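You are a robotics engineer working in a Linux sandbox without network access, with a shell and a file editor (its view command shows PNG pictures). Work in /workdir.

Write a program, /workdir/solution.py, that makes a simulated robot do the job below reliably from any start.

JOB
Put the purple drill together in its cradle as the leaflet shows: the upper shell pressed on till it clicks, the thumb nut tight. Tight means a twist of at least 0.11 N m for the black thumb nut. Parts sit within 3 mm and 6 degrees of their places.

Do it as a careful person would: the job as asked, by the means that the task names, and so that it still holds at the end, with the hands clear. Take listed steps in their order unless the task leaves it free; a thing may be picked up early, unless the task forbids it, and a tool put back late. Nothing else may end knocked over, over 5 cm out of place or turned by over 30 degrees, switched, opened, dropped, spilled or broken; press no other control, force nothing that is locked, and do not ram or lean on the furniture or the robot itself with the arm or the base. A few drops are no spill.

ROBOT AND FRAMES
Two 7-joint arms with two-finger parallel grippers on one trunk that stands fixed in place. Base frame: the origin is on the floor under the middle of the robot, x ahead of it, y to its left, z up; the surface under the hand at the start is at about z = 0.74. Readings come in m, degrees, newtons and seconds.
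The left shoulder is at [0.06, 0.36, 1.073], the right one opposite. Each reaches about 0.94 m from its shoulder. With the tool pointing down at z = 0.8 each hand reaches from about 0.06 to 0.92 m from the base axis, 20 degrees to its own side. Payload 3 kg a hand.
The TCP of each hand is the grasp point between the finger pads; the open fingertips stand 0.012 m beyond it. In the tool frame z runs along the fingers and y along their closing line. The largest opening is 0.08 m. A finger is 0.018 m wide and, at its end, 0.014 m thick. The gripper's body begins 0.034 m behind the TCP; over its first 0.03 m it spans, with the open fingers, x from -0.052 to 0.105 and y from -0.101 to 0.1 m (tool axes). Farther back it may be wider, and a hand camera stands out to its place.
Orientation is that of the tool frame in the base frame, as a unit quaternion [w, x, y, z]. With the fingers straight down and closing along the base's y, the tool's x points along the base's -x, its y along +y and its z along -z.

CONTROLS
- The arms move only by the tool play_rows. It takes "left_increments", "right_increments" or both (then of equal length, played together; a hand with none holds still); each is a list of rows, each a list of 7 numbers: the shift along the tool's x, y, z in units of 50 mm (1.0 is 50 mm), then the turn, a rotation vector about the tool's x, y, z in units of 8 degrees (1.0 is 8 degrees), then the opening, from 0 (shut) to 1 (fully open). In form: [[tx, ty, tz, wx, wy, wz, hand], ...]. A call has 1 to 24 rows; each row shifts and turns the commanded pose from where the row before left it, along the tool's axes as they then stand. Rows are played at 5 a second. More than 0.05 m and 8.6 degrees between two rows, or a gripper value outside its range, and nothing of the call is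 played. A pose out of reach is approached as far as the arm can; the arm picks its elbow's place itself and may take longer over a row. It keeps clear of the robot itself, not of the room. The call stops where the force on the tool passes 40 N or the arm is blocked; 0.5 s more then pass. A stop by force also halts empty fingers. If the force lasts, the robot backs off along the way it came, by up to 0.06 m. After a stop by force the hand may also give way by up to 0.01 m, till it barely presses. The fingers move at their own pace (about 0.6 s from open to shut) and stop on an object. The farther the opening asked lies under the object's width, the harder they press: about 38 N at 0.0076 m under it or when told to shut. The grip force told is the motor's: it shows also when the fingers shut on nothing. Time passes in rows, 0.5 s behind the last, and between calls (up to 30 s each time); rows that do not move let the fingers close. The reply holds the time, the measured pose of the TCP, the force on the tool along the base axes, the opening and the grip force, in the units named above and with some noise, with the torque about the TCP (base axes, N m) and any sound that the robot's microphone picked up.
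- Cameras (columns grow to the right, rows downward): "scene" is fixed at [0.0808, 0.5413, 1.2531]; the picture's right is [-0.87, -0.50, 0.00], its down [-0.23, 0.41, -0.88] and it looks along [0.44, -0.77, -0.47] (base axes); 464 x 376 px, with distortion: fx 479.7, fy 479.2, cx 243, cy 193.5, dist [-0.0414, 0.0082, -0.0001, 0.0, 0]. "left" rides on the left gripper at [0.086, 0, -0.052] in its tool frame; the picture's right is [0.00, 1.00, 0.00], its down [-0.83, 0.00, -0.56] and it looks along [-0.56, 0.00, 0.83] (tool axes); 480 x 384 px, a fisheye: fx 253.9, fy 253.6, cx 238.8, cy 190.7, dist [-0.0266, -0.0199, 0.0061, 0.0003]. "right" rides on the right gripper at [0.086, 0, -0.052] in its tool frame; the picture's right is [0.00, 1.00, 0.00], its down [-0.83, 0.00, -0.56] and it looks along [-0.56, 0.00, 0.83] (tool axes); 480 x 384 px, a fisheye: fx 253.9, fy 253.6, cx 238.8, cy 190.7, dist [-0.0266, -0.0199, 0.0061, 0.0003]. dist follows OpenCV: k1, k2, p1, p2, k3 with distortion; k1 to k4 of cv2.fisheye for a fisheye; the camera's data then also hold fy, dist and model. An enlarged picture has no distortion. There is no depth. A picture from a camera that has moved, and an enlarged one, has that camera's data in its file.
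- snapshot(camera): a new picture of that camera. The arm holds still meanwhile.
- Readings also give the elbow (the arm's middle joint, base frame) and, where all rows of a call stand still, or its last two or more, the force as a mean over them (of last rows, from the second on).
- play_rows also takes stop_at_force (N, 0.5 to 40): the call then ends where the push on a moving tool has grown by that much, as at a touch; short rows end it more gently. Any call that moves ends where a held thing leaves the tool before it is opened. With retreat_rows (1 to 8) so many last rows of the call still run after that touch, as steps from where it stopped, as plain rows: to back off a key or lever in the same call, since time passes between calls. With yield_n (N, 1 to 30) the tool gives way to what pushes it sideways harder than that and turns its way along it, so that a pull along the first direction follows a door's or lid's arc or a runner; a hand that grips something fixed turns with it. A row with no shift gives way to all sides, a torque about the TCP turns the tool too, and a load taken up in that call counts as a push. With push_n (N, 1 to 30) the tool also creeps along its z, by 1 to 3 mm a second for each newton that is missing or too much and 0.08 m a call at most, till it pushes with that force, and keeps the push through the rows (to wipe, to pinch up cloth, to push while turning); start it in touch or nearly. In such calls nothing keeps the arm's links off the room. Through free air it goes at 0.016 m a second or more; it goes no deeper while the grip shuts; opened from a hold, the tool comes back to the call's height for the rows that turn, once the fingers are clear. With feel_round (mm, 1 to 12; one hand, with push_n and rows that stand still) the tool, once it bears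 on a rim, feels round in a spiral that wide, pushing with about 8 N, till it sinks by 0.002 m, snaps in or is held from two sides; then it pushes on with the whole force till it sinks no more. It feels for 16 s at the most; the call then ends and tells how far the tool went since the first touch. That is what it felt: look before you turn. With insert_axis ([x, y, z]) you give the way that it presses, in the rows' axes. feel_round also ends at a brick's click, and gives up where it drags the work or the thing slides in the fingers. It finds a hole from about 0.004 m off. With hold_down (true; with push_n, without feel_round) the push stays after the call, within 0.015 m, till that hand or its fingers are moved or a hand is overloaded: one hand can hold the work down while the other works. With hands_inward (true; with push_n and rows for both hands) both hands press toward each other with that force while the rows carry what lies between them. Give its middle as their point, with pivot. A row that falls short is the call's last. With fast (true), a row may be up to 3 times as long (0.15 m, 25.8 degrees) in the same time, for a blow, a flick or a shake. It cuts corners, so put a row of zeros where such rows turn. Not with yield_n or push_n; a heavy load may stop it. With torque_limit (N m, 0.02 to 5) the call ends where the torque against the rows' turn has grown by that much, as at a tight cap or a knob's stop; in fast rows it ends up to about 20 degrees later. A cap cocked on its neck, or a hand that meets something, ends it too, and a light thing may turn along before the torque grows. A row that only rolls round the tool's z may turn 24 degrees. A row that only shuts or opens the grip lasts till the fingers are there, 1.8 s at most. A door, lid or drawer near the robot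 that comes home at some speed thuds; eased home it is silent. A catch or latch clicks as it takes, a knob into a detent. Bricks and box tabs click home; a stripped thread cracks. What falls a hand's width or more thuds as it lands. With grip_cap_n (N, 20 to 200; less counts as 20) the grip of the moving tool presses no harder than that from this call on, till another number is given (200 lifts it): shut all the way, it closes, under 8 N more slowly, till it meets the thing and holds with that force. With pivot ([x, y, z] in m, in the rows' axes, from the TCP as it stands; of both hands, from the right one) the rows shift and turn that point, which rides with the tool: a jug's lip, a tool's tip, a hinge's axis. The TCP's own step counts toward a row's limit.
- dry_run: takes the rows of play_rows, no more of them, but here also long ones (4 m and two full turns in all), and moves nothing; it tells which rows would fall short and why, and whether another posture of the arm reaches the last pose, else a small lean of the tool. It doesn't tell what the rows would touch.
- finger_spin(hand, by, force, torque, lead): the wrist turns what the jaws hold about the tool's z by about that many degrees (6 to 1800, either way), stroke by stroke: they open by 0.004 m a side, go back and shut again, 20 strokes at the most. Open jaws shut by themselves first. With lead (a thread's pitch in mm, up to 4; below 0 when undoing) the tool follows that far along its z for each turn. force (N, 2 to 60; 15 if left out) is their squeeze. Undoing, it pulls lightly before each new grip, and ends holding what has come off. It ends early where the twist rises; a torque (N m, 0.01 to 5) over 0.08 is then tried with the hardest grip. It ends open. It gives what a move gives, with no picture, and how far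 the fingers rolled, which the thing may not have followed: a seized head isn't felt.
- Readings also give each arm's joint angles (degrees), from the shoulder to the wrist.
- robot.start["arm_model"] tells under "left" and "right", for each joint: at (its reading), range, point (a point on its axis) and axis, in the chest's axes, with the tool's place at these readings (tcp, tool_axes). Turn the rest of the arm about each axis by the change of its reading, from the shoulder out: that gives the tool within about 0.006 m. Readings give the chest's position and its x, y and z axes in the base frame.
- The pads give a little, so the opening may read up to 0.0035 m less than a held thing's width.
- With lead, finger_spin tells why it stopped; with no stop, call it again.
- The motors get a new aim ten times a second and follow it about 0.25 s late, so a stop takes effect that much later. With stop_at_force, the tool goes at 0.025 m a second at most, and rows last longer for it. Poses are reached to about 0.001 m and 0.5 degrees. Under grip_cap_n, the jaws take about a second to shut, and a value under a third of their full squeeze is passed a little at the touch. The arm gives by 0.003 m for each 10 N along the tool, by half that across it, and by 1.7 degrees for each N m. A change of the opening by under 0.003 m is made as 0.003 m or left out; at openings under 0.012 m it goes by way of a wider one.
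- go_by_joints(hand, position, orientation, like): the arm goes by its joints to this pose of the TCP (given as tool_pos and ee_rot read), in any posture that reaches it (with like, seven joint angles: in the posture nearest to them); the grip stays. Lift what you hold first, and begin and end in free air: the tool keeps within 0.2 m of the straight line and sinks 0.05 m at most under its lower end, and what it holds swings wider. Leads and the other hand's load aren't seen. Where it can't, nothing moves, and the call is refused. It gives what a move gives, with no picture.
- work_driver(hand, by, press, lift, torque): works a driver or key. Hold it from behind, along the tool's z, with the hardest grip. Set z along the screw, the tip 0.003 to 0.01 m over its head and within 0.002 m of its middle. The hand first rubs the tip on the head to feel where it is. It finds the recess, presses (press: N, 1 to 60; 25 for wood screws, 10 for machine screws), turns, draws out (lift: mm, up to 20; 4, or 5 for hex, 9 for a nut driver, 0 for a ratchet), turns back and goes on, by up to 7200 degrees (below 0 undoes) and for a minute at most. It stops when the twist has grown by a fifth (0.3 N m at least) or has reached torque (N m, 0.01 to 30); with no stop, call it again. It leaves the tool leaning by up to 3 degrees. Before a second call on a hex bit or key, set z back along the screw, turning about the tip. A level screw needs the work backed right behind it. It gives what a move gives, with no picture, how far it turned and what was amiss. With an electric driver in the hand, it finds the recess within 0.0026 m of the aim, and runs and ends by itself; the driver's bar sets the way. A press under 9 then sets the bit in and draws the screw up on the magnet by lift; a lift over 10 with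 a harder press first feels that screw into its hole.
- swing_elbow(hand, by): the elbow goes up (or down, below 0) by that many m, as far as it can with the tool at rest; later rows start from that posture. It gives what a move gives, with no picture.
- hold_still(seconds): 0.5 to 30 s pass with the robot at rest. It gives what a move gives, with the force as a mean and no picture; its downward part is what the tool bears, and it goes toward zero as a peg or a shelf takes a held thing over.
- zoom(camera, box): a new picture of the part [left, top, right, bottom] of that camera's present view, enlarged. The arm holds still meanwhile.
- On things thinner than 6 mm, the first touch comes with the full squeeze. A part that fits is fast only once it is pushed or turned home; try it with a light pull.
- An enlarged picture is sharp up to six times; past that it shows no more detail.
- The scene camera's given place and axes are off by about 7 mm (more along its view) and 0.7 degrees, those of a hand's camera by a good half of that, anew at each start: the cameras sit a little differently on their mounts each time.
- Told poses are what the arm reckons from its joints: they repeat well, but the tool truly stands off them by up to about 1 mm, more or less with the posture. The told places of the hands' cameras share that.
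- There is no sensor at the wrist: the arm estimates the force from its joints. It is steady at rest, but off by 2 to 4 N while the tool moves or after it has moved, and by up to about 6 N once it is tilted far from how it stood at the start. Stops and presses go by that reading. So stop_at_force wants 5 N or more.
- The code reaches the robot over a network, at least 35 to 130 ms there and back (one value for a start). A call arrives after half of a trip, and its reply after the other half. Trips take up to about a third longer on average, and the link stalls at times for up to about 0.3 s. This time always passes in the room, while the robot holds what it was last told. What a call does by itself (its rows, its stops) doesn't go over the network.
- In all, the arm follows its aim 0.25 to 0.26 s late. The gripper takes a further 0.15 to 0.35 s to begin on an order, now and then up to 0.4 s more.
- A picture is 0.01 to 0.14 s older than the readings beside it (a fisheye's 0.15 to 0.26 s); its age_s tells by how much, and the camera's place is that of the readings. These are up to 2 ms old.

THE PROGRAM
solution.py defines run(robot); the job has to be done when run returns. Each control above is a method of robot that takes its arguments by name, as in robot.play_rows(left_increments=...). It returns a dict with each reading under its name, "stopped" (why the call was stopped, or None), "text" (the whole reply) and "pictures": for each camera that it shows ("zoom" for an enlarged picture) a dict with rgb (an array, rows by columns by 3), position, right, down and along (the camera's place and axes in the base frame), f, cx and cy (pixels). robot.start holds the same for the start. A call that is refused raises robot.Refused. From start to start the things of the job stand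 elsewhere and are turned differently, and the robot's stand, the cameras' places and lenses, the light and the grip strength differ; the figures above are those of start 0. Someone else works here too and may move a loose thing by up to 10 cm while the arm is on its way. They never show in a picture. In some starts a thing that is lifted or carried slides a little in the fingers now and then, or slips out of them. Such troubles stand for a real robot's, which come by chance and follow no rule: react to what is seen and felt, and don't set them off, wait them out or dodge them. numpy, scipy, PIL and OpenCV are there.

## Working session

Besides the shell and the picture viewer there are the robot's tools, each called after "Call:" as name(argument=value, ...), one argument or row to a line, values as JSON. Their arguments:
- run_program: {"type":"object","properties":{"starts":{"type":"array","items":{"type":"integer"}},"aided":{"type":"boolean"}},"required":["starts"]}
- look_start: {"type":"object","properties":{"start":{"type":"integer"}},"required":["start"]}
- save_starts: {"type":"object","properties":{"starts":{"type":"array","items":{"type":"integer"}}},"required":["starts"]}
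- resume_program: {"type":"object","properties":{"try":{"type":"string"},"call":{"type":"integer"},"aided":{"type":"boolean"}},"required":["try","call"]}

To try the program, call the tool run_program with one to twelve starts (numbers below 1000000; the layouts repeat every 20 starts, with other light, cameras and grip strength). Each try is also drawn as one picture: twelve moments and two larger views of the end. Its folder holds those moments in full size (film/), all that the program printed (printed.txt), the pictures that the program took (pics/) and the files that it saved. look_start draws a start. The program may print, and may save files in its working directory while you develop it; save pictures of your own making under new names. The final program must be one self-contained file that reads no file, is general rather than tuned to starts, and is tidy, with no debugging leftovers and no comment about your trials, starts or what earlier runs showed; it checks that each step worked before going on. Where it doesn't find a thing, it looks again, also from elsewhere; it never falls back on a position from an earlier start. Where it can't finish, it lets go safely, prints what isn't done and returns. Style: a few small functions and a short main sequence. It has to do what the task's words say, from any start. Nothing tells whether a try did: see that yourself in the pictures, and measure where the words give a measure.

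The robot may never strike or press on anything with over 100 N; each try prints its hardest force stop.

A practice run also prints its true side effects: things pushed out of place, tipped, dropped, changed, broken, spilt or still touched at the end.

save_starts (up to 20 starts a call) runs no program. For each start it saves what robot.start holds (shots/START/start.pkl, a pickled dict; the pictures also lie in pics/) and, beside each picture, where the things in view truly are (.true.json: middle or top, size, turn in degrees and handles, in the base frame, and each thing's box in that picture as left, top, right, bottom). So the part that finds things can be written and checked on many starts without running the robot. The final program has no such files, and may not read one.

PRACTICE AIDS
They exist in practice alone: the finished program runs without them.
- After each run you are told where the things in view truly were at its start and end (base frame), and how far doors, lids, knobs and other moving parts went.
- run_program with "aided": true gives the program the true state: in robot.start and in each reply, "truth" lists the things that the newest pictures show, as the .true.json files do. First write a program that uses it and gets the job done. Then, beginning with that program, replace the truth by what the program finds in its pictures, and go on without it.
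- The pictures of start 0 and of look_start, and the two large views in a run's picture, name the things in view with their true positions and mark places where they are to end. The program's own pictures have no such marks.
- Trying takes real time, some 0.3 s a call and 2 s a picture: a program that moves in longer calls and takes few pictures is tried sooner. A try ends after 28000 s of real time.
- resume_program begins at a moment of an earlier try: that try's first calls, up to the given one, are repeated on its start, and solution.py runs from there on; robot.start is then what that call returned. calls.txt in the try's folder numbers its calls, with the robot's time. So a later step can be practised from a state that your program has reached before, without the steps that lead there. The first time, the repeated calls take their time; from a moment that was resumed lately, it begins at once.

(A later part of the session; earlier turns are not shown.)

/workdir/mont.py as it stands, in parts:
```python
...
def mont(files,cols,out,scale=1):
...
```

```bash
cd /workdir && cat src/e_bench.py
```

```text
# ---------------------------------------------------------------- the bench

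class Bench:
    """The two arms and all that is known about the things on the table."""

    def __init__(self, robot):
        self.robot = robot
        self.arms = [Arm(robot, 'right'), Arm(robot, 'left')]
        self.parts = drill_parts()
        self.table = 740.0
        self.shell = self.stand = None
        self.clutter = np.zeros((0, 3))

    def things(self, but=(), shell=True):
        known = [(LOWER_SHELL, self.shell if shell else None), (STAND, self.stand)]
        known += [(part.shape, part.pose) for part in self.parts if part not in but]
        return [(shape, pose) for shape, pose in known if pose is not None]

    def solids(self, *but, shell=True):
        return [solid for shape, pose in self.things(but, shell) for solid in shape.at(pose)]

    def points(self, *but):
        return tops(np.vstack([np.zeros((0, 3)), *(moved(pose, shape.skin) for shape, pose in self.things(but))]))

    def outlook(self, part):
        """The points on all other things as they will stand at this part's turn."""
        earlier = self.parts[:self.parts.index(part)]
        seated = [moved(self.shell @ frame(*other.seat), other.shape.skin) for other in earlier]
        return tops(np.vstack([self.points(part, *earlier), *seated]))

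    def upright(self, shape):
        return frame(z=self.table - shape.bottom(np.eye(4)))

    def nearer_arm(self, place):
        return min(self.arms, key=lambda arm: norm(place[:2] - arm.shoulder[:2]) + 100 * arm.sign)

    def park(self, arm):
        home = tool_pose((360, 450 * arm.sign, self.table + 330), -90 * arm.sign)
        if apart(arm.pose, home)[0] > 20:
            self.glide(arm, home)
            arm.raise_elbow()

    def travel(self, arm, goal):
        """Take the hand to goal, with the other one out of its way."""
        self.park(next(other for other in self.arms if other is not arm))
        for _ in range(3):
            self.glide(arm, goal)
            if arm.raise_elbow():
                return
            self.park(arm)
        raise Trouble(f'the {arm.side} arm finds no good posture')

    def glide(self, arm, goal):
        """Go up, across and down, no higher than the things on the way make it necessary."""
        boxes = hand_boxes(arm.opening)
        if arm.load:
            corners = moved(arm.held, arm.load.shape.corners)
            boxes = np.vstack([boxes, np.c_[corners.min(0), corners.max(0)].ravel()])
        points = np.vstack([self.points(arm.load), self.clutter])
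        routes = []
        for rise, back in product((0, 15, 30, 50, 80, 120), (0, 100)):
            top = max(arm.aim[2, 3], goal[2, 3]) + rise
            first, last = (arm.drawn_in(raised(pose, top - pose[2, 3]), 5) for pose in (arm.aim, goal))
            way = arm.line(first, last, 10)
            stops = [first, frame(x=-back) @ way[len(way) // 2], last]
            way = [first, *arm.line(*stops[:2], 15), *arm.line(*stops[1:], 15)]
            high = points[points[:, 2] > top - 150]
            routes.append((min(clearance(pose, boxes, high) for pose in way), stops))
            if routes[-1][0] > 12:
                break
        first, middle, last = max(routes, key=lambda route: route[0])[1]
        for leg in [first], [middle, last], [goal]:
            if max(apart(arm.aim, leg[-1])) > 1:
                arm.go(leg)

    def look_down(self, arm, place, reach=200, height=400):
        """A chart of the table around this place, taken from straight above."""
        out = place[:2] - arm.shoulder[:2]
        yaw = -arm.sign * min(180, 195 - arm.sign * np.degrees(np.arctan2(out[1], out[0])))
        camera = tool_pose((*place[:2], self.table + height), yaw) @ frame(ry=22)
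        self.travel(arm, arm.drawn_in(camera @ frame(*-arm.mount[:3, 3])))
        return arm.look(box(-reach, reach, -reach, reach, 0, 0) + [*place[:2], self.table])

    def survey(self, shift=(0, 0)):
        """Views that cover the part of the table which the arms reach."""
        right, left = self.arms
        tiles = [(left, 470, 330), (left, 770, 330), (right, 470, -230), (right, 470, -510),
                 (right, 770, -510), (right, 770, -230), (right, 770, 50), (right, 470, 50)]
        return [self.look_down(arm, np.add((x, y), shift)) for arm, x, y in tiles]

    def calibrate(self, arm):
        """See the empty shell from all round, to learn its place and the camera's place on the hand."""
        views, target = [], self.shell[:3, 3]
        for yaw, pitch in (180, 28), (170, -5), (100, 20), (80, -15), (0, 10), (-10, -20), (-55, 0):
            turn = tool_pose((0, 0, 0), -arm.sign * yaw) @ frame(ry=pitch)
            back = moved(turn, np.array([0.42, 0, -0.91])) * 215
            self.travel(arm, arm.drawn_in(frame(*target + back) @ turn @ frame(*-arm.mount[:3, 3]), 40))
            views.append(arm.look(moved(self.shell, LOWER_SHELL.points)))
        pose, merit = calibrated(arm, views, self.shell)
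        if merit < 0.5:
            raise Trouble(f'the {arm.side} camera did not make out the lower shell')
        arm.shell = self.shell = pose
        self.table = pose[2, 3] - SHELL_HEIGHT

    def explore(self):
        """Find the cradle, the parts and whatever else stands about."""
        for arm in self.arms:
            arm.raise_elbow()
        for shift in (0, 0), (-60, 90), (40, -90):
            views = self.survey(shift)
            charts = [Chart(view, self.table) for view in views]
            matches = search(LOWER_SHELL, [self.upright(LOWER_SHELL)], charts, [], slack=(6, 6, 8, 0.3, 0.3, 5))
            if matches:
                break
        else:
            raise Trouble('the cradle was not found')
        self.shell = raised(matches[0][1], self.table + SHELL_HEIGHT - matches[0][1][2, 3])
        self.clutter = clutter(charts, self.solids(), self.table, self.shell[0, 3] + 120)
        for arm in self.arms[::-1]:
            self.calibrate(arm)
        charts = [Chart(view, self.table) for view in views]
        for part in sorted(self.parts, key=lambda part: -part.shape.length):
            self.spot(part, charts)
        self.clutter = clutter(charts, self.solids(), self.table, self.shell[0, 3] + 120)

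    def spot(self, part, charts, guesses=(), anywhere=True):
        """Look for the part in these charts and note where it is."""
        was = part.pose
        standing = part.shape is SLIDER
        if standing:
            self.stand = None
        shape = SLIDER_IN_STAND if standing else part.shape
        matches = search(shape, [self.upright(shape)] * anywhere, charts, self.solids(part), guesses)
        part.pose = matches[0][1] if matches else None
        if matches and was is not None:
            part.pose = min((part.pose @ frame(rz=turn) for turn in part.turns), key=lambda pose: apart(was, pose)[1])
        if standing:
            self.stand = part.pose
        return part.pose is not None

    def find(self, part, near=None):
        """Look for the part around a place, then everywhere."""
        if near is not None and self.spot(part, [Chart(self.look_down(self.nearer_arm(near), near), self.table)]):
            return
        for shift in (-50, 80), (30, -70):
            if self.spot(part, [Chart(view, self.table) for view in self.survey(shift)]):
                return
        raise Trouble(f'the {part.name} was not found')


def calibrated(arm, views, pose):
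    """Correct the camera's place on the hand by its views of the lower shell. Returns the shell's pose and the merit."""
    shifts = sorted(product(range(-18, 19, 2), range(-18, 19, 2), range(-24, 25, 4)), key=norm)
    seemed = [best_fit(LOWER_SHELL, [frame(*view.pose[:3, :3] @ shift) @ pose for shift in shifts], view,
                       (8, 8, 8, 0.5, 0.5, 1.5), step=2.5)[0] for view in views]

    def misfit(v):
        gaps = [(view.told @ frame(*v[6:]) @ inv(view.pose) @ seen - pose @ frame(*v[:6]))[:3, 3]
                for view, seen in zip(views, seemed)]
        return np.r_[np.ravel(gaps), v / [9, 9, 3, 0.01, 0.01, 0.01, 4, 4, 8, 0.4, 0.4, 0.4]]

    best = least_squares(misfit, np.zeros(12), loss='soft_l1').x
    arm.camera_error = frame(*best[6:])
    return fit(LOWER_SHELL, pose @ frame(*best[:6]), views, (3, 3, 3, 0.3, 0.3, 1), width=2, calibrate=True)


# ---------------------------------------------------------------- choosing a grip

RELEASE = 6


@dataclass
class Plan:
    """The arm takes the part with the tool at grip (in the part's frame) and lets go lift above goal.

    Only a grip that is square to the part's faces is good enough for seating it.
    """
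    cost: float
    arm: Arm
    grip: np.ndarray
    width: float
    square: bool
    opening: float = None
    goal: np.ndarray = None
    lift: float = 0
    seats: bool = True


@cache
def holds(bench, part):
    """Every way in which an arm could hold the part, the plainest first."""
    found = []
    for grip in part.grips:
        slides = np.unique(grip.slide * np.linspace(-1, 1, 5))
        for flip, pitch, roll, depth, slide in product((0, 180), range(-30, 31, 6), range(-24, 25, 6), grip.depths, slides):
            skew = 0 if grip.round else np.radians(abs(roll))
            if depth - grip.width / 2 * np.tan(skew) < 3:
                continue
            pivot = 0 if grip.round else depth / 2
            tool = (frame(*grip.point, rz=grip.yaw + flip) @ DOWN @ frame(x=slide, ry=pitch)
                    @ frame(z=pivot, rx=roll) @ frame(z=depth - pivot - 12))
            cost = (grip.cost + 0.7 * abs(pitch) + 1.2 * abs(roll) + 60 * skew + 2 * abs(slide)
                    + min(6, 3 * (grip.depths[0] - depth)))
            width = grip.width * np.cos(skew) + depth * np.sin(skew)
            found += [Plan(cost + 3 * (arm.sign + 1), arm, tool, width, skew == 0) for arm in bench.arms]
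    return sorted(found, key=lambda plan: plan.cost)


def strain(bench, arm, tool):
    """What it costs to be at the limit of the arm's reach, or close to the clutter."""
    if not arm.reaches(tool):
        return np.inf
    return (0.5 * max(0, 35 - arm.spare_reach(tool)) + 0.3 * max(0, arm.wrist_yaw(tool)[1] - 135)
            + 3 * max(0, 8 - clearance(tool, hand_boxes(50), bench.clutter)))


def room(bench, tool, opening, points):
    """How much room the hand has here, to the table and to these points."""
    boxes = hand_boxes(opening)
    return min(clearance(tool, boxes, points), 2 * (extents(tool, boxes)[0][:, 2].min() - bench.table))


def taking(bench, plan, part, pose, points):
    """The plan, with the opening that gets the fingers round the part at this pose."""
    tool = pose @ plan.grip
    if (not plan.arm.reaches(tool) or room(bench, tool, plan.width + 3, points) < 0.3
            or clearance(plan.grip, hand_boxes(plan.width + 2), part.shape.skin, 1) < 0.2):
        return replace(plan, cost=np.inf)
    spare, side = max((min(side, room(bench, tool, plan.width + 2 * side, points)), side) for side in (6, 4, 2.5, 1.5))
    cost = strain(bench, plan.arm, tool) + 3 * max(0, 4 - spare) ** 2 + apart(plan.arm.pose, tool)[1] / 40
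    return replace(plan, cost=plan.cost + cost, opening=plan.width + 2 * side)


def leaving(bench, plan, goal, drop, points):
    """The plan, with the least height over goal at which the fingers can let go."""
    cost = strain(bench, plan.arm, goal @ plan.grip)
    for lift in range(drop + 1) if cost < np.inf else ():
        if room(bench, raised(goal, lift) @ plan.grip, plan.width + RELEASE, points) > 1.2:
            return replace(plan, cost=plan.cost + cost + 1.5 * lift, goal=goal, lift=lift)
    return replace(plan, cost=np.inf)


def cheapest(plans, step, limit=np.inf):
    """The best that step makes of these plans, which come in the order of their costs."""
    best = replace(plans[0], cost=np.inf)
    for plan in plans:
        if plan.cost >= min(best.cost, limit):
            break
        best = min(best, step(plan), key=lambda plan: plan.cost)
    return best


def easiest(bench, part, points, limit=np.inf):
    """The easiest way to take the part from among these points."""
    return cheapest(holds(bench, part), lambda plan: taking(bench, plan, part, part.pose, points), limit)


def seating(bench, plan, part, points):
    if plan.cost == np.inf or not plan.square:
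        return replace(plan, cost=np.inf)
    seats = [plan.arm.shell @ frame(*part.seat, rz=turn) for turn in part.turns]
    seats = sorted(seats, key=lambda seat: plan.arm.wrist_yaw(seat @ plan.grip)[1])[:6]
    return min((leaving(bench, plan, seat, part.drop, points) for seat in seats), key=lambda plan: plan.cost)


def free_places(bench, part, points):
    """Bare places on the mat where the part could be set down, the handiest first."""
    places = np.mgrid[400:700:20, -460:460:20].reshape(2, -1).T
    space = KDTree(np.vstack([points, bench.clutter])[:, :2]).query(places)[0] - part.shape.length / 2
    cost = (norm(places - bench.shell[:2, 3], axis=1) + 0.5 * norm(places - part.pose[:2, 3], axis=1)
            + 20 * np.maximum(0, 45 - space))
    return places[np.argsort(cost)[:40:8]]


def setting_aside(bench, plan, part):
    """The plan, ending at a free place from which the part is easy to seat."""
    now, later = bench.points(part), bench.outlook(part)
    second = cheapest(holds(bench, part), lambda plan: seating(bench, plan, part, later))
    goals = [frame(*place, rz=yaw) @ bench.upright(part.shape)
             for place in free_places(bench, part, np.vstack([now, later])) for yaw in range(0, 360, 30)]
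    goal = min(goals, key=lambda goal: min(1000, leaving(bench, replace(plan, cost=0), goal, 3, now).cost)
               + min(200, taking(bench, second, part, goal, later).cost))
    return replace(plan, goal=goal, lift=0, seats=False)


def choose(bench, part, seat):
    """The best way to take the part: straight to its seat if it may go there, or to a free place."""
    points, plans = bench.points(part), holds(bench, part)
    first = easiest(bench, part, points)
    if first.cost == np.inf:
        raise Trouble(f'there is no way to grip the {part.name}')
    if seat:
        limit = first.cost + cheapest(plans, lambda plan: seating(bench, plan, part, points)).cost + 35
        direct = cheapest(plans, lambda plan: seating(bench, taking(bench, plan, part, part.pose, points), part, points), limit)
        if direct.cost < limit:
            return direct
    return setting_aside(bench, first, part)


def in_the_way(bench):
    """A part to set aside first: one that would be hemmed in at its turn, or a neighbour that hems it in."""
    loose = [part for part in bench.parts if not part.seated and part.pose is not None]
    for part in loose:
        wanted = min(200, easiest(bench, part, bench.outlook(part), 90).cost - 35)
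        if wanted < 5:
            continue
        if easiest(bench, part, bench.points(part), wanted).cost < wanted:
            return part
        for other in loose:
            if (other is not part and apart(other.pose, part.pose)[0] < 200
                    and easiest(bench, part, bench.points(part, other), wanted).cost < wanted
                    and easiest(bench, other, bench.points(other)).cost < np.inf):
                return other
    return None
```

```bash
cd /workdir && cat src/f_job.py src/z_dev.py; cat sm mk
```

```text
# ---------------------------------------------------------------- taking a part

def locate(bench, part):
    """Measure the part from close above, and search for it if it is no longer there."""
    for _ in range(4):
        if part.pose is None:
            bench.find(part)
        was = part.pose
        view = bench.look_down(bench.nearer_arm(was[:3, 3]), was[:3, 3], part.shape.length / 2 + 35, 240)
        if not bench.spot(part, [Chart(view, bench.table)], [was, was @ frame(rz=180)]):
            bench.find(part, near=was[:3, 3])
        elif apart(was, part.pose)[0] < 15:
            return
    raise Trouble(f'the {part.name} could not be measured')


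def take(bench, part, plan):
    """Grip the part as planned, measure how it sits in the fingers, and lift it."""
    arm, was = plan.arm, part.pose
    arm.grip = min(80, plan.opening)
    bench.travel(arm, was @ plan.grip @ frame(z=-45))
    seen = bench.spot(part, [Chart(arm.look(moved(was, part.shape.skin), 22), bench.table)], [was], anywhere=False)
    if not seen or apart(was, part.pose)[0] > 5:
        part.pose = was
        raise Mishap(f'the {part.name} is not where it was')
    tool = part.pose @ plan.grip
    arm.settle(tool @ frame(z=-30), np.zeros((1, 3)), 0.4)
    if arm.move(tool, step=5, stop_at_force=9):
        raise Mishap(f'the fingers met something on their way to the {part.name}')
    arm.settle(tool, np.zeros((1, 3)), 0.4)
    arm.set_grip(0)
    view = arm.look(moved(part.pose, part.shape.skin))
    if not holding(arm, plan):
        arm.set_grip(plan.opening)
        raise Mishap(f'the fingers did not close on the {part.name}')
    others, tilt = bench.solids(part), 0.3 if plan.square else 5
    part.pose = fit(part.shape, view.tool @ inv(plan.grip), [view], (1.5, 1.5, 0.3, tilt, tilt, 2), others, 1.2)[0]
    arm.load, arm.held = part, inv(view.tool) @ part.pose
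    arm.seemed = inv(view.tool) @ fit(part.shape, part.pose, [view], IN_HAND, others, 0.5, axes=view.tool)[0]
    arm.go([raised(arm.aim, 45)])
    check_hold(arm, plan)


def holding(arm, plan):
    return abs(arm.opening + 1 - plan.width) < (3 if plan.square else 5)


def check_hold(arm, plan):
    if not holding(arm, plan):
        raise Mishap(f'the {arm.load.name} slipped out of the fingers')


def measure_hold(bench, arm, plan):
    """See whether the load has slid in the fingers, and allow for it. Returns whether it has."""
    part = arm.load
    view = arm.look(moved(arm.pose @ arm.held, part.shape.skin), 24)
    check_hold(arm, plan)
    slides = [frame()] + [frame(x, 0, z + 7, ry=ry) @ frame(z=-7)
                          for x, z, ry in product(range(-7, 8), range(-4, 9), range(-21, 22, 3))]
    poses = [view.tool @ slide @ arm.seemed for slide in slides]
    seems = inv(view.tool) @ best_fit(part.shape, poses, view, IN_HAND, bench.solids(part), axes=view.tool)[0]
    distance, angle = apart(arm.seemed, seems)
    if distance < 0.8 and angle < 2:
        return False
    arm.held, arm.seemed = seems @ inv(arm.seemed) @ arm.held, seems
    return True


def let_go(arm, plan):
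    """Open the fingers a little and draw them back."""
    arm.set_grip(plan.width + RELEASE)
    arm.rest()
    arm.load = None
    arm.go([arm.aim @ frame(z=-20), raised(arm.aim @ frame(z=-20), 30)])


def set_down(bench, part, plan):
    arm = plan.arm
    bench.travel(arm, raised(plan.goal, 30) @ inv(arm.held))
    measure_hold(bench, arm, plan)
    arm.go([raised(plan.goal, 10) @ inv(arm.held)])
    arm.move(raised(plan.goal, 0.3) @ inv(arm.held), step=3, stop_at_force=8)
    part.pose = plan.goal
    let_go(arm, plan)


# ---------------------------------------------------------------- seating a part

def sight_seat(bench, arm, plan):
    """The part's goal, corrected by what the camera sees of the lower shell from here."""
    part = arm.load
    view = arm.look(ring(*plan.goal[:2, 3], arm.shell[2, 3], 55))
    others = [*bench.solids(part, shell=False), *part.shape.at(view.tool @ arm.held)]
    shell = fit(LOWER_SHELL, arm.shell, [view], (0.7, 0.7, 0.3, 0.05, 0.05, 0.2), others, 0.8)[0]
    return shell @ inv(arm.shell) @ plan.goal


def height_over(arm, goal):
    return (arm.pose @ arm.held)[2, 3] - goal[2, 3]


def allow_for_slide(bench, part, plan):
    """The plan, made good for the way in which the part now sits in the fingers."""
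    if measure_hold(bench, plan.arm, plan):
        plan = leaving(bench, replace(plan, grip=inv(plan.arm.held)), plan.goal, part.drop + 1, bench.points(part))
        if plan.cost == np.inf:
            raise Mishap(f'the {part.name} has slid too far in the fingers')
    return plan


def lower(bench, part, plan, goal):
    """Lower the load into its seat. Where it meets a rim, try again a little to the side."""
    arm = plan.arm
    for x, y in [(0, 0), (0, 0), *ring(0, 0, 0, 0.9)[:-1:10, :2], *ring(0, 0, 0, 1.7)[:-1:5, :2]]:
        there, lift = frame(x, y) @ goal, max(plan.lift, THREAD if part.shape is NUT else 0)
        arm.settle(raised(there, part.entry + 2) @ inv(arm.held), moved(arm.held, part.shape.corners), 0.3)
        arm.move(raised(there, lift) @ inv(arm.held), step=2, stop_at_force=11 if part.shape is NUT else 7)
        check_hold(arm, plan)
        if height_over(arm, goal) < lift + 3:
            return
        arm.go([raised(arm.aim, part.entry + 4 - height_over(arm, goal))])
        plan = allow_for_slide(bench, part, plan)
    raise Mishap(f'the {part.name} did not go in')


def inspect(bench, arm, part, seat):
    """How far the part lies off its seat: the shift along and the turn about the base's axes."""
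    view = arm.look(moved(seat, part.shape.skin), 16)
    poses = [raised(seat, z) @ frame(rx=rx, ry=ry)
             for z, rx, ry in product(range(14), *[(0, -5, 5, -10, 10, -15, 15)] * 2)]
    pose, merit = best_fit(part.shape, poses, view, (0.7, 0.7, 3, 3, 3, 1.5), bench.solids(part))
    return np.r_[pose[:3, 3] - seat[:3, 3], unframe(pose @ inv(seat))[3:]], merit


def put_in(bench, part, plan):
    arm = plan.arm
    bench.travel(arm, raised(plan.goal, part.entry + 12) @ inv(arm.held))
    plan = allow_for_slide(bench, part, plan)
    goal = sight_seat(bench, arm, plan)
    lower(bench, part, plan, goal)
    part.pose = plan.goal
    let_go(arm, plan)
    inspect(bench, arm, part, goal)
    part.seated = True


def recover(bench, part, plan):
    """After a mishap: get the hand clear, and put down what it still holds."""
    arm = plan.arm
    arm.rest()
    if arm.load:
        part.pose = frame(*(arm.pose @ arm.held)[:2, 3], rz=unframe(arm.pose @ arm.held)[5]) @ bench.upright(part.shape)
        if not holding(arm, plan):
            arm.load = None
    arm.move(raised(arm.aim, max(0, bench.table + 130 - arm.aim[2, 3])))
    if arm.load:
        set_down(bench, part, setting_aside(bench, replace(plan, grip=inv(arm.held)), part))


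def place(bench, part):
    """Get the part into its seat, setting it or others aside first where that is needed."""
    for _ in range(12):
        aside = in_the_way(bench)
        mover = aside or part
        locate(bench, mover)
        plan = choose(bench, mover, seat=aside is None)
        try:
            take(bench, mover, plan)
            if plan.seats:
                return put_in(bench, mover, plan)
            set_down(bench, mover, plan)
        except Mishap as mishap:
            print(f'Trying again: {mishap}')
            recover(bench, mover, plan)
    raise Trouble(f'the {part.name} could not be put in')


# ---------------------------------------------------------------- closing the drill

def upright_tool(bench, position, opening):
    """The arm and the upright tool pose that best suit this place in the lower shell's frame."""
    points = bench.points()
    choices = [(arm, tool_pose(moved(arm.shell, np.array(position)), yaw)) for arm in bench.arms for yaw in range(0, 360, 15)]
    return min(choices, key=lambda choice: strain(bench, *choice) + 0.05 * choice[0].wrist_yaw(choice[1])[1]
               + 2 * choice[0].sign - min(5, room(bench, raised(choice[1], 20), opening, points)))


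def press_shut(bench):
    """Press on the upper shell with the shut fingers till it clicks."""
    for (x, y), force in product(((-5, 15), (-18, -30), (-10, 62)), (30, 36)):
        arm, tool = upright_tool(bench, (x, y, 34 if y < 40 else 40), 0)
        arm.grip = 0
        bench.travel(arm, raised(tool, 15))
        arm.move(raised(tool, -3), step=2, stop_at_force=7)
        arm.play([arm.aim] * 14, push_n=30)
        clicked = 'snap' in arm.reply['text']
        arm.aim = arm.pose
        arm.go([raised(tool, 20)])
        if clicked:
            return
    raise Trouble('the upper shell did not click')


def tighten(bench, nut):
    """Spin the nut down its stud and tighten it."""
    arm, tool = upright_tool(bench, np.add(nut.seat, (0, 0, 11)), 34)
    seat = arm.shell @ frame(*nut.seat)
    arm.grip = 34
    bench.travel(arm, raised(tool, 30))
    tight = False
    for torque in [0.18] * 6 + [0.14] * 3:
        height = inspect(bench, arm, nut, seat)[0][2]
        if tight and height < 1.5:
            return arm.go([raised(arm.aim, 40)])
        arm.settle(raised(tool, max(0, height - 1)), np.zeros((1, 3)), 0.3)
        arm.note(bench.robot.finger_spin(hand=arm.side, by=900, force=15, torque=torque, lead=0.8))
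        arm.aim, tight = arm.pose, 'torque asked' in (arm.reply['stopped'] or '')
    raise Trouble('the thumb nut did not get tight')


def run(robot):
    bench = Bench(robot)
    *inner, shell, holder, nut = bench.parts
    try:
        bench.explore()
        for part in *inner, shell:
            place(bench, part)
        press_shut(bench)
        place(bench, holder)
        place(bench, nut)
        tighten(bench, nut)
    except Trouble as trouble:
        print('Not done:', trouble)
    for arm in bench.arms:
        bench.park(arm)


# ======== development wrapper (not part of the final program)
import time as _t, pickle as _pk, functools as _ft, traceback as _tb
_L=open('log.txt','w'); _S=dict(n=0,truth={},depth=0,bench=None,t0=_t.time(),k=0)
np.set_printoptions(precision=1,suppress=True,linewidth=200)
def _log(*a): print('  '*_S['depth']+' '.join(str(x) for x in a),file=_L,flush=True)
_KEY={'gearbox':('drill gearbox',(0,0,0)),'motor':('drill motor',(0,0,0)),'trigger switch':('trigger switch',(14,0,0)),'direction slider':('direction slider',(0,0,0)),'speed board':('speed control board',(0,0,0)),'work light':('work light',(5,0,0)),'contact block':('contact block',(0,-7.5,0)),'upper shell':('upper drill shell',(0,0,14.5)),'bit holder':('bit holder',(0,0,0)),'thumb nut':('black thumb nut',(0,0,0))}
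def _p(pose): return None if pose is None else unframe(pose)
def _tr(part,pose):
    k,o=_KEY[part.name]; t=_S['truth'].get(k)
    if t is None or pose is None: return ''
    return f"err {moved(pose,np.array(o,float))-1000*np.array(t['centre'])} yaw {(np.degrees(np.arctan2(pose[1,0],pose[0,0]))-t['yaw']+180)%360-180:.1f} tilt {t['tilt']}"
class _Rb:
    def __init__(s,r): s.r=r; s.start=r.start; s.Refused=r.Refused
    def __getattr__(s,name):
        f=getattr(s.r,name)
        def g(**k):
            _S['n']+=1; rep=f(**k)
            if rep.get('truth'):
                tr=rep['truth']; tr=tr['things'] if isinstance(tr,dict) else tr
                _S['truth'].update({t['name']:t for t in tr})
            o={a:b for a,b in k.items() if 'increments' not in a and a not in('seconds','camera','box','insert_axis') and name!='swing_elbow'}
            extra=[l for l in rep['text'].split('\n') if any(w in l.lower() for w in('heard',))]
            if rep['stopped'] or (o and name!='dry_run') or extra:
                sd='left' if 'left_increments' in k or k.get('hand')=='left' else 'right'
                _log(f"#{_S['n']}",name,o,'STOP:',rep['stopped'] and rep['stopped'].split('): ')[-1][:70],'F',rep.get(sd+'_wrist_force'),'pos',rep.get(sd+'_tool_pos'),'op',rep.get(sd+'_opening'),extra)
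                if 'feel_round' in k or name=='finger_spin': _log('    TEXT',' | '.join(l for l in rep['text'].split('\n') if not l.startswith(('left_','right_','chest','clock')))[:600])
            return rep
        return g
def _wrap(name,after=None,owner=None):
    f=getattr(owner,name) if owner else globals()[name]
    def g(*a,**k):
        if not after: _log(f"#{_S['n']} [{_t.time()-_S['t0']:.0f}s]",name,*[x.name for x in a if isinstance(x,Part)]); _S['depth']+=1
        try: r=f(*a,**k)
        except (Mishap,Trouble) as e:
            if not after: _log('!!',type(e).__name__,e)
            raise
        finally:
            if not after: _S['depth']-=1
        if after: after(r,*a,**k)
        return r
    setattr(owner,name,g) if owner else globals().__setitem__(name,g)
def _overlay(view,shape,poses):
    im=np.clip(view.image,0,255).astype(np.uint8)[:,:,::-1].copy()
    for p,c in zip(poses,[(255,255,0),(0,0,255)]):
        P,_=shape.edges_from(moved(inv(p),view.pose[:3,3]))
        for u in np.round(view.pixels(moved(p,P))).astype(int):
            if (u>=0).all() and u[0]<im.shape[1] and u[1]<im.shape[0]: im[u[1],u[0]]=c
    return im
def _fit(r,shape,pose,views,slack,*a,**k):
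    _S.setdefault('fits',[]).append(r); _S['view']=views[-1]
    if slack is ON_TABLE or _S.get('quiet'): return
    nm=[n for n,v in globals().items() if v is shape][0]; _S['k']+=1
    _log(f"#{_S['n']} fit{_S['k']}",nm,'moved',unframe(inv(pose)@r[0]),f'merit {r[1]:.2f}')
    cv2.imwrite(f"fit{_S['k']:03d}.jpg",_overlay(views[-1],shape,[r[0]]),[1,92])
def _search(r,shape,*a,**k):
    nm=[n for n,v in globals().items() if v is shape][0]
    _log(f"#{_S['n']} search",nm,[(round(float(m),2),_p(p)[[0,1,5]]) for m,p in r[:3]])
def _desc(p):
    z=p.grip[:3,:3].T@[0,0,-1]
    return f'{p.arm.side} cost {p.cost:.0f} pitch {np.degrees(np.arcsin(z[0])):.0f} roll {np.degrees(np.arcsin(z[1])):.0f} w {p.width:.0f} open {p.opening:.0f} lift {p.lift} seats {p.seats} goal {_p(p.goal)}'
def _quiet(name,owner):
    f=getattr(owner,name)
    def g(*a,**k):
        _S['quiet']=True
        try: return f(*a,**k)
        finally: _S['quiet']=False
    setattr(owner,name,g)
_wrap('fit',_fit); _wrap('search',_search); _quiet('calibrate',Bench)
_wrap('spot',lambda r,b,part,*a,**k:_log('spot',part.name,_p(part.pose),_tr(part,part.pose)),Bench)
_wrap('calibrate',lambda r,b,arm:_log('cal',arm.side,np.round(unframe(arm.camera_error),2).tolist(),np.round(unframe(arm.shell),2).tolist()),Bench)
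_wrap('choose',lambda r,*a,**k:_log('plan',_desc(r)))
_wrap('settle',lambda r,arm,goal,*a,**k:_log(f"#{_S['n']} settle",unframe(inv(goal)@arm.pose)),Arm)
_wrap('take',lambda r,b,part,plan:_log('held vs plan',unframe(plan.grip@plan.arm.held),'opening',plan.arm.opening,_tr(part,part.pose)))
def _insp(b,arm,part,seat):
    _S['quiet']=True; _S['fits']=[]
    try: r=_in(b,arm,part,seat)
    finally: _S['quiet']=False
    F=_S['fits']; _S['k']+=1; v=_S['view']
    _log(f"#{_S['n']} inspect{_S['k']}",part.name,r[0],[round(float(f[1]),2) for f in F],_tr(part,seat))
    cv2.imwrite(f"fit{_S['k']:03d}.jpg",_overlay(v,part.shape,[max(F,key=lambda f:f[1])[0]]),[1,92]); return r
_in=inspect; inspect=_insp
_wrap('raise_elbow',lambda r,arm:r or _log('FLIPPED',arm.reply[arm.side+'_joint angles']),Arm)
_wrap('lower',lambda r,b,part,plan,goal:_log('lowered',unframe(inv(goal)@plan.arm.pose@plan.arm.held),'lift',plan.lift))
for _n in 'place locate take put_in set_down let_go recover press_shut tighten'.split(): _wrap(_n)
_mh=measure_hold
def measure_hold(b,arm,plan):
    was=arm.seemed; _S['quiet']=True; _S['fits']=[]
    try: r=_mh(b,arm,plan)
    finally: _S['quiet']=False
    F=_S['fits']; _S['k']+=1; v=_S['view']; best=max(F,key=lambda f:f[1])
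    _log(f"#{_S['n']} hold{_S['k']}",'SLID' if arm.seemed is not was else 'same',unframe(inv(v.tool)@best[0]@inv(was)),[round(float(f[1]),2) for f in F],'op',round(arm.opening,1))
    cv2.imwrite(f"fit{_S['k']:03d}.jpg",_overlay(v,arm.load.shape,[v.tool@arm.seemed]),[1,92]); return r
_wrap('find',None,Bench)
def _save(r,b,*a):
    st=dict(n=_S['n'],b={k:v for k,v in vars(b).items() if k not in('robot','arms','parts')},parts=[{k:v for k,v in vars(p).items() if k not in ('shape','grips','seat','entry','drop','turns','name')} for p in b.parts],
            arms=[{k:v for k,v in vars(a).items() if k not in('robot','reply','load')} for a in b.arms])
    _pk.dump(st,open(f"state{_S['n']:04d}.pkl",'wb')); _log('CHECKPOINT',_S['n'])
_wrap('place',_save); _wrap('explore',_save,Bench)
def _restore(robot,path):
    st=_pk.load(open(path,'rb')); b=Bench.__new__(Bench); vars(b).update(st['b']); b.robot=robot; b.parts=drill_parts(); b.arms=[]
    for p,v in zip(b.parts,st['parts']): vars(p).update(v)
    for v in st['arms']:
        a=Arm.__new__(Arm); vars(a).update(v); a.robot=robot; a.load=None; b.arms.append(a)
    _S['n']=st['n']; return b
_place=place
def place(b,part):
    try: _place(b,part)
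    except (Trouble,Mishap) as e:
        print('LOST',part.name,e); _log('LOST',part.name,e); part.seated=True
        for a in b.arms: a.load=None
_rec=recover
def recover(b,part,plan):
    had=plan.arm.load and not holding(plan.arm,plan)
    if had: _log('SLIP',part.name,'at',_p(plan.arm.pose@plan.arm.held))
    _rec(b,part,plan)
    if had: _collect(b,part,plan.arm)
def _collect(b,part,arm):
    arm.grip=80
    target=np.r_[part.pose[:2,3],b.table+15]
    v=b.look_down(arm,target,200,400); t=_S['truth'].get(_KEY[part.name][0]); _log('FELL',part.name,t)
    if t: target=1000*np.array(t['centre'])
    V=[v]
    for yaw,pitch in (180,22),(150,-10),(70,0),(-10,0):
        turn=tool_pose((0,0,0),-arm.sign*yaw)@frame(ry=pitch); back=moved(turn,np.array([0.42,0,-0.91]))*215
        b.travel(arm,arm.drawn_in(frame(*target+back)@turn@frame(*-arm.mount[:3,3]),40))
        V.append(arm.look(box(-1,1,-1,1,0,0)*(part.shape.length/2+35)+target))
    t=_S['truth'].get(_KEY[part.name][0]); _log('FELL',part.name,t)
    _pk.dump(dict(part=part.name,truth=t,table=b.table,shell=b.shell,stand=b.stand,poses=[p.pose for p in b.parts],seated=[p.seated for p in b.parts],err=arm.camera_error,mount=arm.mount,side=arm.side,
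        views=[{k:(np.uint8(x.round().clip(0,255)) if k=='image' else x) for k,x in vars(v).items() if k not in('arm','fingers')} for v in V]),open(f"drop{_S['n']:04d}.pkl",'wb'))
_run=run
def run(robot):
    try: (globals().get('_resume') or _run)(_Rb(robot))
    except Exception: _log(_tb.format_exc()); print(_tb.format_exc()[-600:])
    _log('END',_S['n'],f"{_t.time()-_S['t0']:.0f}s")
#!/usr/bin/env python
import sys,glob,re
for d in sorted(glob.glob(f'/workdir/runs/{sys.argv[1]}*'),key=lambda d:int(d.split('start')[1])):
    try: L=open(d+'/log.txt').read().split('\n')
    except OSError: print(d,'no log'); continue
    out=[]; cur=''
    for l in L:
        s=l.strip(); m=re.match(r'#(\d+)',s)
        if m: n=m.group(1)
        if s.startswith('!!') and (not out or s[:60] not in out[-1]): out.append(f'#{n} '+re.sub(r'stopped in row \d+ \(\w+ hand\): |; the commanded.*','',s)[:110])
        elif s.startswith(('LOST','FLIP','Traceback','END','NOTE')) or 'Error' in s: out.append(s[:200])
        elif s.startswith('FELL') and s[:60] not in out[-1]: out.append(re.sub(r"'name': '[^']*', |'size': [^\]]*\], |, 'foot.*",'',s))
        elif ' SLID ' in s: out.append(s.split(']')[0]+']')
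        elif s.startswith('plan') and int(s.split()[3].replace('inf','999'))>60: out.append(f'#{n} '+s.split('goal')[0])
        elif 'stop_at_force\': 7} STOP: the force' in s or 'stop_at_force\': 11} STOP: the force' in s: out.append(f'#{n} touch')
    print('==',d.split('/')[-1],' | '.join(out))
#!/bin/bash
cd /workdir; cat src/[a-f]_*.py src/z_dev.py $1 > solution.py; python -c "import ast;ast.parse(open('solution.py').read())"
```

```bash
cd /workdir && ./sm 022; ls runs | tail -8; grep -n "motor" runs/022_start1/log.txt | head -40; cat dev.py sub.py mont.py
```

```text
== 022_start0 #169 plan right cost 83 pitch 0 roll 0 w 36 open 39 lift 6 seats True  | #177 !! Mishap the fingers met something on their way to the motor | #184 plan right cost 85 pitch 0 roll 0 w 36 open 39 lift 6 seats True  | #192 !! Mishap the fingers met something on their way to the motor | #199 plan right cost 83 pitch 0 roll 0 w 36 open 39 lift 6 seats True  | #358 hold26 SLID [-0.7 -0.   0.6  0.  -0.5 -0.3] | #510 touch | #515 touch | #531 touch | #598 touch | #620 !! Mishap the right arm was stopped: the held thing left the tool | FELL bit holder {'centre': [0.678, -0.488, 0.746], 'yaw': -71.0, 'tilt': 0 | FELL bit holder {'centre': [0.678, -0.488, 0.746], 'yaw': -71.0, 'tilt': 0 | #674 hold54 SLID [-0.5  0.   1.3  0.1  1.1  0.1] | #710 hold59 SLID [-0.6  0.1  0.4  0.2 -0.5 -0. ] | END 750 1170s
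== 022_start1 #146 hold3 SLID [ 1.2 -0.7 -0.6  0.2 -0.1 -0.2] | #213 !! Mishap the motor is not where it was | #411 !! Trouble the motor could not be put in | LOST motor the motor could not be put in | #472 hold16 SLID [ 2.4 -0.  -0.9 -0.  -3.   0. ] | #472 !! Mishap the direction slider has slid too far in the fingers | #504 !! Mishap the direction slider is not where it was | #624 !! Trouble the direction slider could not be put in | LOST direction slider the direction slider could not be put in | #652 hold20 SLID [-0.5  0.1  0.5  0.1 -0.5 -0. ] | #713 plan right cost 83 pitch -24 roll 0 w 38 open 50 lift 0 seats False  | #720 !! Mishap the fingers met something on their way to the contact block | #727 plan right cost 83 pitch -24 roll 0 w 38 open 50 lift 0 seats False  | #746 hold30 SLID [-1.2 -0.   0.6  0.   1.1 -0.3] | #831 touch | #834 hold40 SLID [-0.3 -0.   0.6  0.1  3.3  0. ] | #860 touch | END 993 1625s
== 022_start3 #146 hold3 SLID [-2.3  0.6 -1.4  0.4 11.8  0.7] | #194 plan left cost 71 pitch 18 roll -11 w 36 open 48 lift 16 seats True  | #258 !! Mishap the right arm was stopped: the held thing left the tool | FELL trigger switch {'centre': [0.694, -0.378, 0.752], 'yaw': 158.0, 'tilt': 0 | FELL trigger switch {'centre': [0.694, -0.378, 0.752], 'yaw': 158.0, 'tilt': 0 | #411 hold28 SLID [-0.2  0.1  1.7 -0.1 -1.2 -0.5] | #450 !! Mishap the right arm was stopped: the held thing left the tool | FELL work light {'centre': [0.575, -0.233, 0.75], 'yaw': -116.0, 'tilt': 0 | FELL work light {'centre': [0.575, -0.233, 0.75], 'yaw': -116.0, 'tilt': 0 | #496 !! Mishap the right arm was stopped: the held thing left the tool | FELL work light {'centre': [0.658, -0.094, 0.75], 'yaw': -98.0, 'tilt': 0 | FELL work light {'centre': [0.658, -0.094, 0.75], 'yaw': -98.0, 'tilt':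 0 | #590 touch | #740 hold58 SLID [-0.8  0.1  0.6 -0.1 -0.6 -0. ] | END 802 1337s
== 022_start5 END 121 153s
018_start2
019_start2
020_start2
021_start2
022_start0
022_start1
022_start3
022_start5
9:spot motor [ 449.3 -161.3  758.9    0.    -0.    40.3] err [0.3 0.7 0.9] yaw -0.7 tilt 0
65:#200 [324s] place motor
66:  #200 [326s] locate motor
68:    spot motor [ 449.1 -161.9  758.9    0.     0.    40.1] err [0.1 0.1 0.9] yaw -0.9 tilt 0
70:  #205 [333s] take motor
72:    spot motor None 
73:    !! Mishap the motor is not where it was
74:  #213 [344s] recover motor
75:  #215 [347s] locate motor
77:    spot motor [ 449.1 -162.   758.9    0.     0.    40.1] err [0.1 0.  0.9] yaw -0.9 tilt 0
79:  #223 [357s] take motor
81:    spot motor None 
82:    !! Mishap the motor is not where it was
83:  #231 [366s] recover motor
84:  #233 [369s] locate motor
86:    spot motor [ 449.2 -161.9  758.9    0.     0.    40.1] err [0.2 0.1 0.9] yaw -0.9 tilt 0
88:  #241 [380s] take motor
90:    spot motor None 
91:    !! Mishap the motor is not where it was
92:  #249 [390s] recover motor
93:  #251 [393s] locate motor
95:    spot motor [ 449.1 -162.   759.     0.     0.    40.1] err [0.1 0.  1. ] yaw -0.9 tilt 0
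97:  #259 [406s] take motor
99:    spot motor None 
100:    !! Mishap the motor is not where it was
101:  #267 [417s] recover motor
102:  #269 [419s] locate motor
104:    spot motor [ 449.  -162.   759.     0.     0.    40.1] err [-0.  0.  1.] yaw -0.9 tilt 0
106:  #277 [432s] take motor
108:    spot motor None 
109:    !! Mishap the motor is not where it was
110:  #285 [442s] recover motor
111:  #287 [445s] locate motor
113:    spot motor [ 449.  -161.9  759.     0.     0.    40.1] err [0.  0.1 1. ] yaw -0.9 tilt 0
115:  #295 [456s] take motor
117:    spot motor None 
118:    !! Mishap the motor is not where it was
119:  #303 [468s] recover motor
120:  #305 [471s] locate motor
122:    spot motor [ 449.1 -161.9  759.     0.     0.    40. ] err [0.1 0.1 1. ] yaw -1.0 tilt 0
import glob,pickle,cv2,numpy as np,time
from mont import mont
for f in sorted(glob.glob('/workdir/src/[a-e]_*.py')): exec(compile(open(f).read(),f,'exec'))
class FakeArm:
    blinds=Arm.blinds
    def __init__(s,side='right'):
        s.side=side; s.camera_error=np.eye(4); s.opening=80; s.mat=None
        M=np.eye(4); a=np.array([-.562,0,.827]); a/=norm(a); r=np.array([0,1.,0]); M[:3,:3]=np.array([r,np.cross(a,r),a]).T; M[:3,3]=86.3,0,-52; s.mount=M
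NAMES={'drill gearbox':(GEARBOX,(0,0,22)),'drill motor':(MOTOR,(0,0,18)),'trigger switch':(TRIGGER,(-14,0,12)),'direction slider':(SLIDER_IN_STAND,(0,0,29)),'speed control board':(BOARD,(0,0,11)),'work light':(LIGHT,(-5,0,10)),'contact block':(CONTACTS,(0,7.5,11)),'upper drill shell':(UPPER_SHELL,(0,0,0)),'bit holder':(HOLDER,(0,0,6)),'black thumb nut':(NUT,(0,0,9)),'lower drill shell':(LOWER_SHELL,(0,0,38)),'slider stand':(STAND,(0,0,29))}
def tpose(t):
    sh,o=NAMES[t['name']]
    return frame(1000*t['centre'][0],1000*t['centre'][1],740,rz=t['yaw'])@frame(*o)
def overlay(view,items,scale=1):
    im=np.clip(view.image,0,255).astype(np.uint8)[:,:,::-1].copy()
    if scale!=1: im=cv2.resize(im,None,fx=scale,fy=scale,interpolation=cv2.INTER_CUBIC)
    for sh,p in items:
        P,_=sh.edges_from(moved(inv(p),view.pose[:3,3]))
        for u in (view.pixels(moved(p,P))+.5)*scale-.5:
            u=np.round(u).astype(int)
            if (u>=0).all() and u[0]<im.shape[1] and u[1]<im.shape[0]: im[u[1],u[0]]=(255,255,0)
    return im
def survey(s,D=[]):
    if not D: D.append(pickle.load(open('/workdir/tmp/survey.pkl','rb')))
    out,T=D[0][s]; A={k:FakeArm(k) for k in('left','right')}
    if s==13: T['lower drill shell']=dict(name='lower drill shell',centre=[.621,-.103,.79],yaw=-90)
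    return [View(A[k],p) for k,p,xy in out],{k:tpose(t) for k,t in T.items() if k in NAMES}
import json
def picture(f):
    j=json.load(open(f[:-4]+'.json')); j=j.get('camera',j) if isinstance(j.get('camera'),dict) else j
    p=dict(j); p['rgb']=cv2.imread(f)[:,:,::-1]
    if 'f' not in p: p['f']=p['fx']
    return p
def sub(f,a,b):
    f='/workdir/src/'+[x for x in __import__('os').listdir('/workdir/src') if x.startswith(f)][0]
    s=open(f).read(); assert s.count(a)==1,(f,a,s.count(a)); open(f,'w').write(s.replace(a,b))
def between(f,a,b,new):
    f='/workdir/src/'+[x for x in __import__('os').listdir('/workdir/src') if x.startswith(f)][0]
    s=open(f).read(); i=s.index(a); j=s.index(b,i) if b else len(s); open(f,'w').write(s[:i]+new+s[j:])
import sys,cv2,numpy as np
def mont(files,cols,out,scale=1):
    ims=[cv2.imread(f) if isinstance(f,str) else f for f in files]
    h=max(i.shape[0] for i in ims);w=max(i.shape[1] for i in ims)
    rows=(len(ims)+cols-1)//cols
    M=np.zeros((rows*h,cols*w,3),np.uint8)
    for k,i in enumerate(ims):
        M[k//cols*h:k//cols*h+i.shape[0],k%cols*w:k%cols*w+i.shape[1]]=i
    if scale!=1: M=cv2.resize(M,None,fx=scale,fy=scale,interpolation=cv2.INTER_CUBIC if scale>1 else cv2.INTER_AREA)
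    cv2.imwrite(out,M)
if __name__=='__main__':
    mont(sys.argv[4:],int(sys.argv[2]),sys.argv[1],float(sys.argv[3]))
```

View /workdir/start0/pics/000_scene.png

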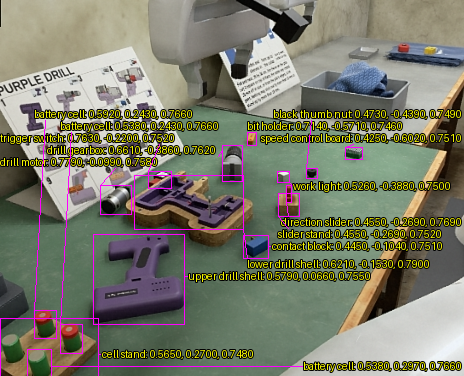

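```bash
cd /workdir && sed -n 65,76p runs/022_start1/log.txt; ls runs/022_start1/pics | head -60 | tr '\n' ' '; sed -n 200,216p runs/022_start1/calls.txt | cut -c1-200
```

```text
#200 [324s] place motor
  #200 [326s] locate motor
    #205 search MOTOR [(0.38, array([ 449.1, -161.9,   40.1])), (0.38, array([ 449.1, -161.9,   40.1]))]
    spot motor [ 449.1 -161.9  758.9    0.     0.    40.1] err [0.1 0.1 0.9] yaw -0.9 tilt 0
  plan left cost 22 pitch 0 roll 0 w 36 open 48 lift 7 seats True goal [741.   70.5 779.6   0.1  -0.1 -90.1]
  #205 [333s] take motor
    #213 search MOTOR []
    spot motor None 
    !! Mishap the motor is not where it was
  #213 [344s] recover motor
  #215 [347s] locate motor
    #223 search MOTOR [(0.39, array([ 449.1, -162. ,   40.1])), (0.39, array([ 449.1, -162. ,   40.1]))]
000_left.json 000_left.png 000_right.json 000_right.png 000_scene.json 000_scene.png 013_zoom.json 013_zoom.png 018_zoom.json 018_zoom.png 028_zoom.json 028_zoom.png 033_zoom.json 033_zoom.png 038_zoom.json 038_zoom.png 042_zoom.json 042_zoom.png 047_zoom.json 047_zoom.png 052_zoom.json 052_zoom.png 062_zoom.json 062_zoom.png 068_zoom.json 068_zoom.png 074_zoom.json 074_zoom.png 080_zoom.json 080_zoom.png 086_zoom.json 086_zoom.png 092_zoom.json 092_zoom.png 098_zoom.json 098_zoom.png 1001_zoom.json 1001_zoom.png 1019_zoom.json 1019_zoom.png 1023_zoom.json 1023_zoom.png 1039_zoom.json 1039_zoom.png 1046_zoom.json 1046_zoom.png 1051_zoom.json 1051_zoom.png 108_zoom.json 108_zoom.png 114_zoom.json 114_zoom.png 119_zoom.json 119_zoom.png 125_zoom.json 125_zoom.png 131_zoom.json 131_zoom.png 136_zoom.json 136_zoom.png 200 295.6 s zoom
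201 298.8 s play_rows
202 302.7 s play_rows
203 303.6 s swing_elbow
204 304.7 s hold_still
205 304.8 s zoom
206 309.2 s play_rows
207 313.0 s play_rows
208 314.1 s swing_elbow
209 318.9 s play_rows
210 321.4 s play_rows
211 322.4 s swing_elbow
212 323.5 s hold_still
213 323.6 s zoom
214 324.8 s hold_still
215 325.9 s play_rows
216 329.1 s play_rows
```

```bash
cd /workdir && python mont.py tmp/m.png 2 1 runs/022_start1/pics/205_zoom.png runs/022_start1/pics/213_zoom.png
```

```text
[ WARN:0@0.010] global loadsave.cpp:275 findDecoder imread_('runs/022_start1/pics/205_zoom.png'): can't open/read file: check file path/integrity
[ WARN:0@0.010] global loadsave.cpp:275 findDecoder imread_('runs/022_start1/pics/213_zoom.png'): can't open/read file: check file path/integrity
Traceback (most recent call last):
  File "/workdir/mont.py", line 12, in <module>
    mont(sys.argv[4:],int(sys.argv[2]),sys.argv[1],float(sys.argv[3]))
    ~~~~^^^^^^^^^^^^^^^^^^^^^^^^^^^^^^^^^^^^^^^^^^^^^^^^^^^^^^^^^^^^^^
  File "/workdir/mont.py", line 4, in mont
    h=max(i.shape[0] for i in ims);w=max(i.shape[1] for i in ims)
  File "/workdir/mont.py", line 4, in <genexpr>
    h=max(i.shape[0] for i in ims);w=max(i.shape[1] for i in ims)
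          ^^^^^^^
AttributeError: 'NoneType' object has no attribute 'shape'
```

View /workdir/tmp/m.png

```text
The path /workdir/tmp/m.png does not exist. Please provide a valid path.
```

```bash
cd /workdir && ls runs/022_start1/pics/*.png | sed 's/.*\///;s/_zoom.png//' | sort -n | tr '\n' ' ' | cut -c1-400; echo; grep -n zoom runs/022_start1/calls.txt | awk '{print $1}' | cut -d: -f2 | tr '\n' ' ' | cut -c1-400
```

```text
000_left.png 000_right.png 000_scene.png 013 018 028 033 038 042 047 052 062 068 074 080 086 092 098 108 114 119 125 131 136 142 149 155 166 172 185 190 202 210 212 231 236 245 256 265 276 285 296 305 316 324 335 344 354 363 374 382 393 401 412 420 431 440 450 459 469 475 482 489 491 498 503 508 514 522 529 540 544 550 555 562 567 574 579 586 592 599 604 611 616 623 628 636 641 648 653 660 665 672

11 15 23 27 31 35 39 43 51 56 61 66 71 76 81 89 94 99 104 109 114 119 125 130 140 146 157 162 173 180 182 200 205 213 223 231 241 249 259 267 277 285 295 303 313 321 331 339 349 357 367 375 385 393 403 411 421 427 433 440 442 449 454 459 465 472 479 490 494 499 504 511 516 523 528 535 540 547 552 559 564 571 576 583 588 595 600 607 612 619 624 631 636 645 652 654 670 676 681 690 697 699 708 713 71
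```

```bash
cd /workdir && cat > pic.py <<'EOF'
import glob,sys
def pic(run,call):
    "file of the zoom picture taken at this call of a run folder"
    d=glob.glob(f'/workdir/runs/{run}')[0]
    calls=[int(l.split()[0]) for l in open(d+'/calls.txt') if l.split()[-1]=='zoom']
    files=sorted(glob.glob(d+'/pics/*_zoom.png'),key=lambda f:int(f.split('/')[-1].split('_')[0]))
    k=max(i for i,c in enumerate(calls) if c<=call)
    return files[k]
if __name__=='__main__':
    from mont import mont
    fs=[pic(sys.argv[1],int(c)) for c in sys.argv[2:]]; print(fs); mont(fs,min(3,len(fs)),'/workdir/tmp/m.png',1)
EOF
python pic.py 022_start1 205 213
```

```text
['/workdir/runs/022_start1/pics/236_zoom.png', '/workdir/runs/022_start1/pics/245_zoom.png']
```

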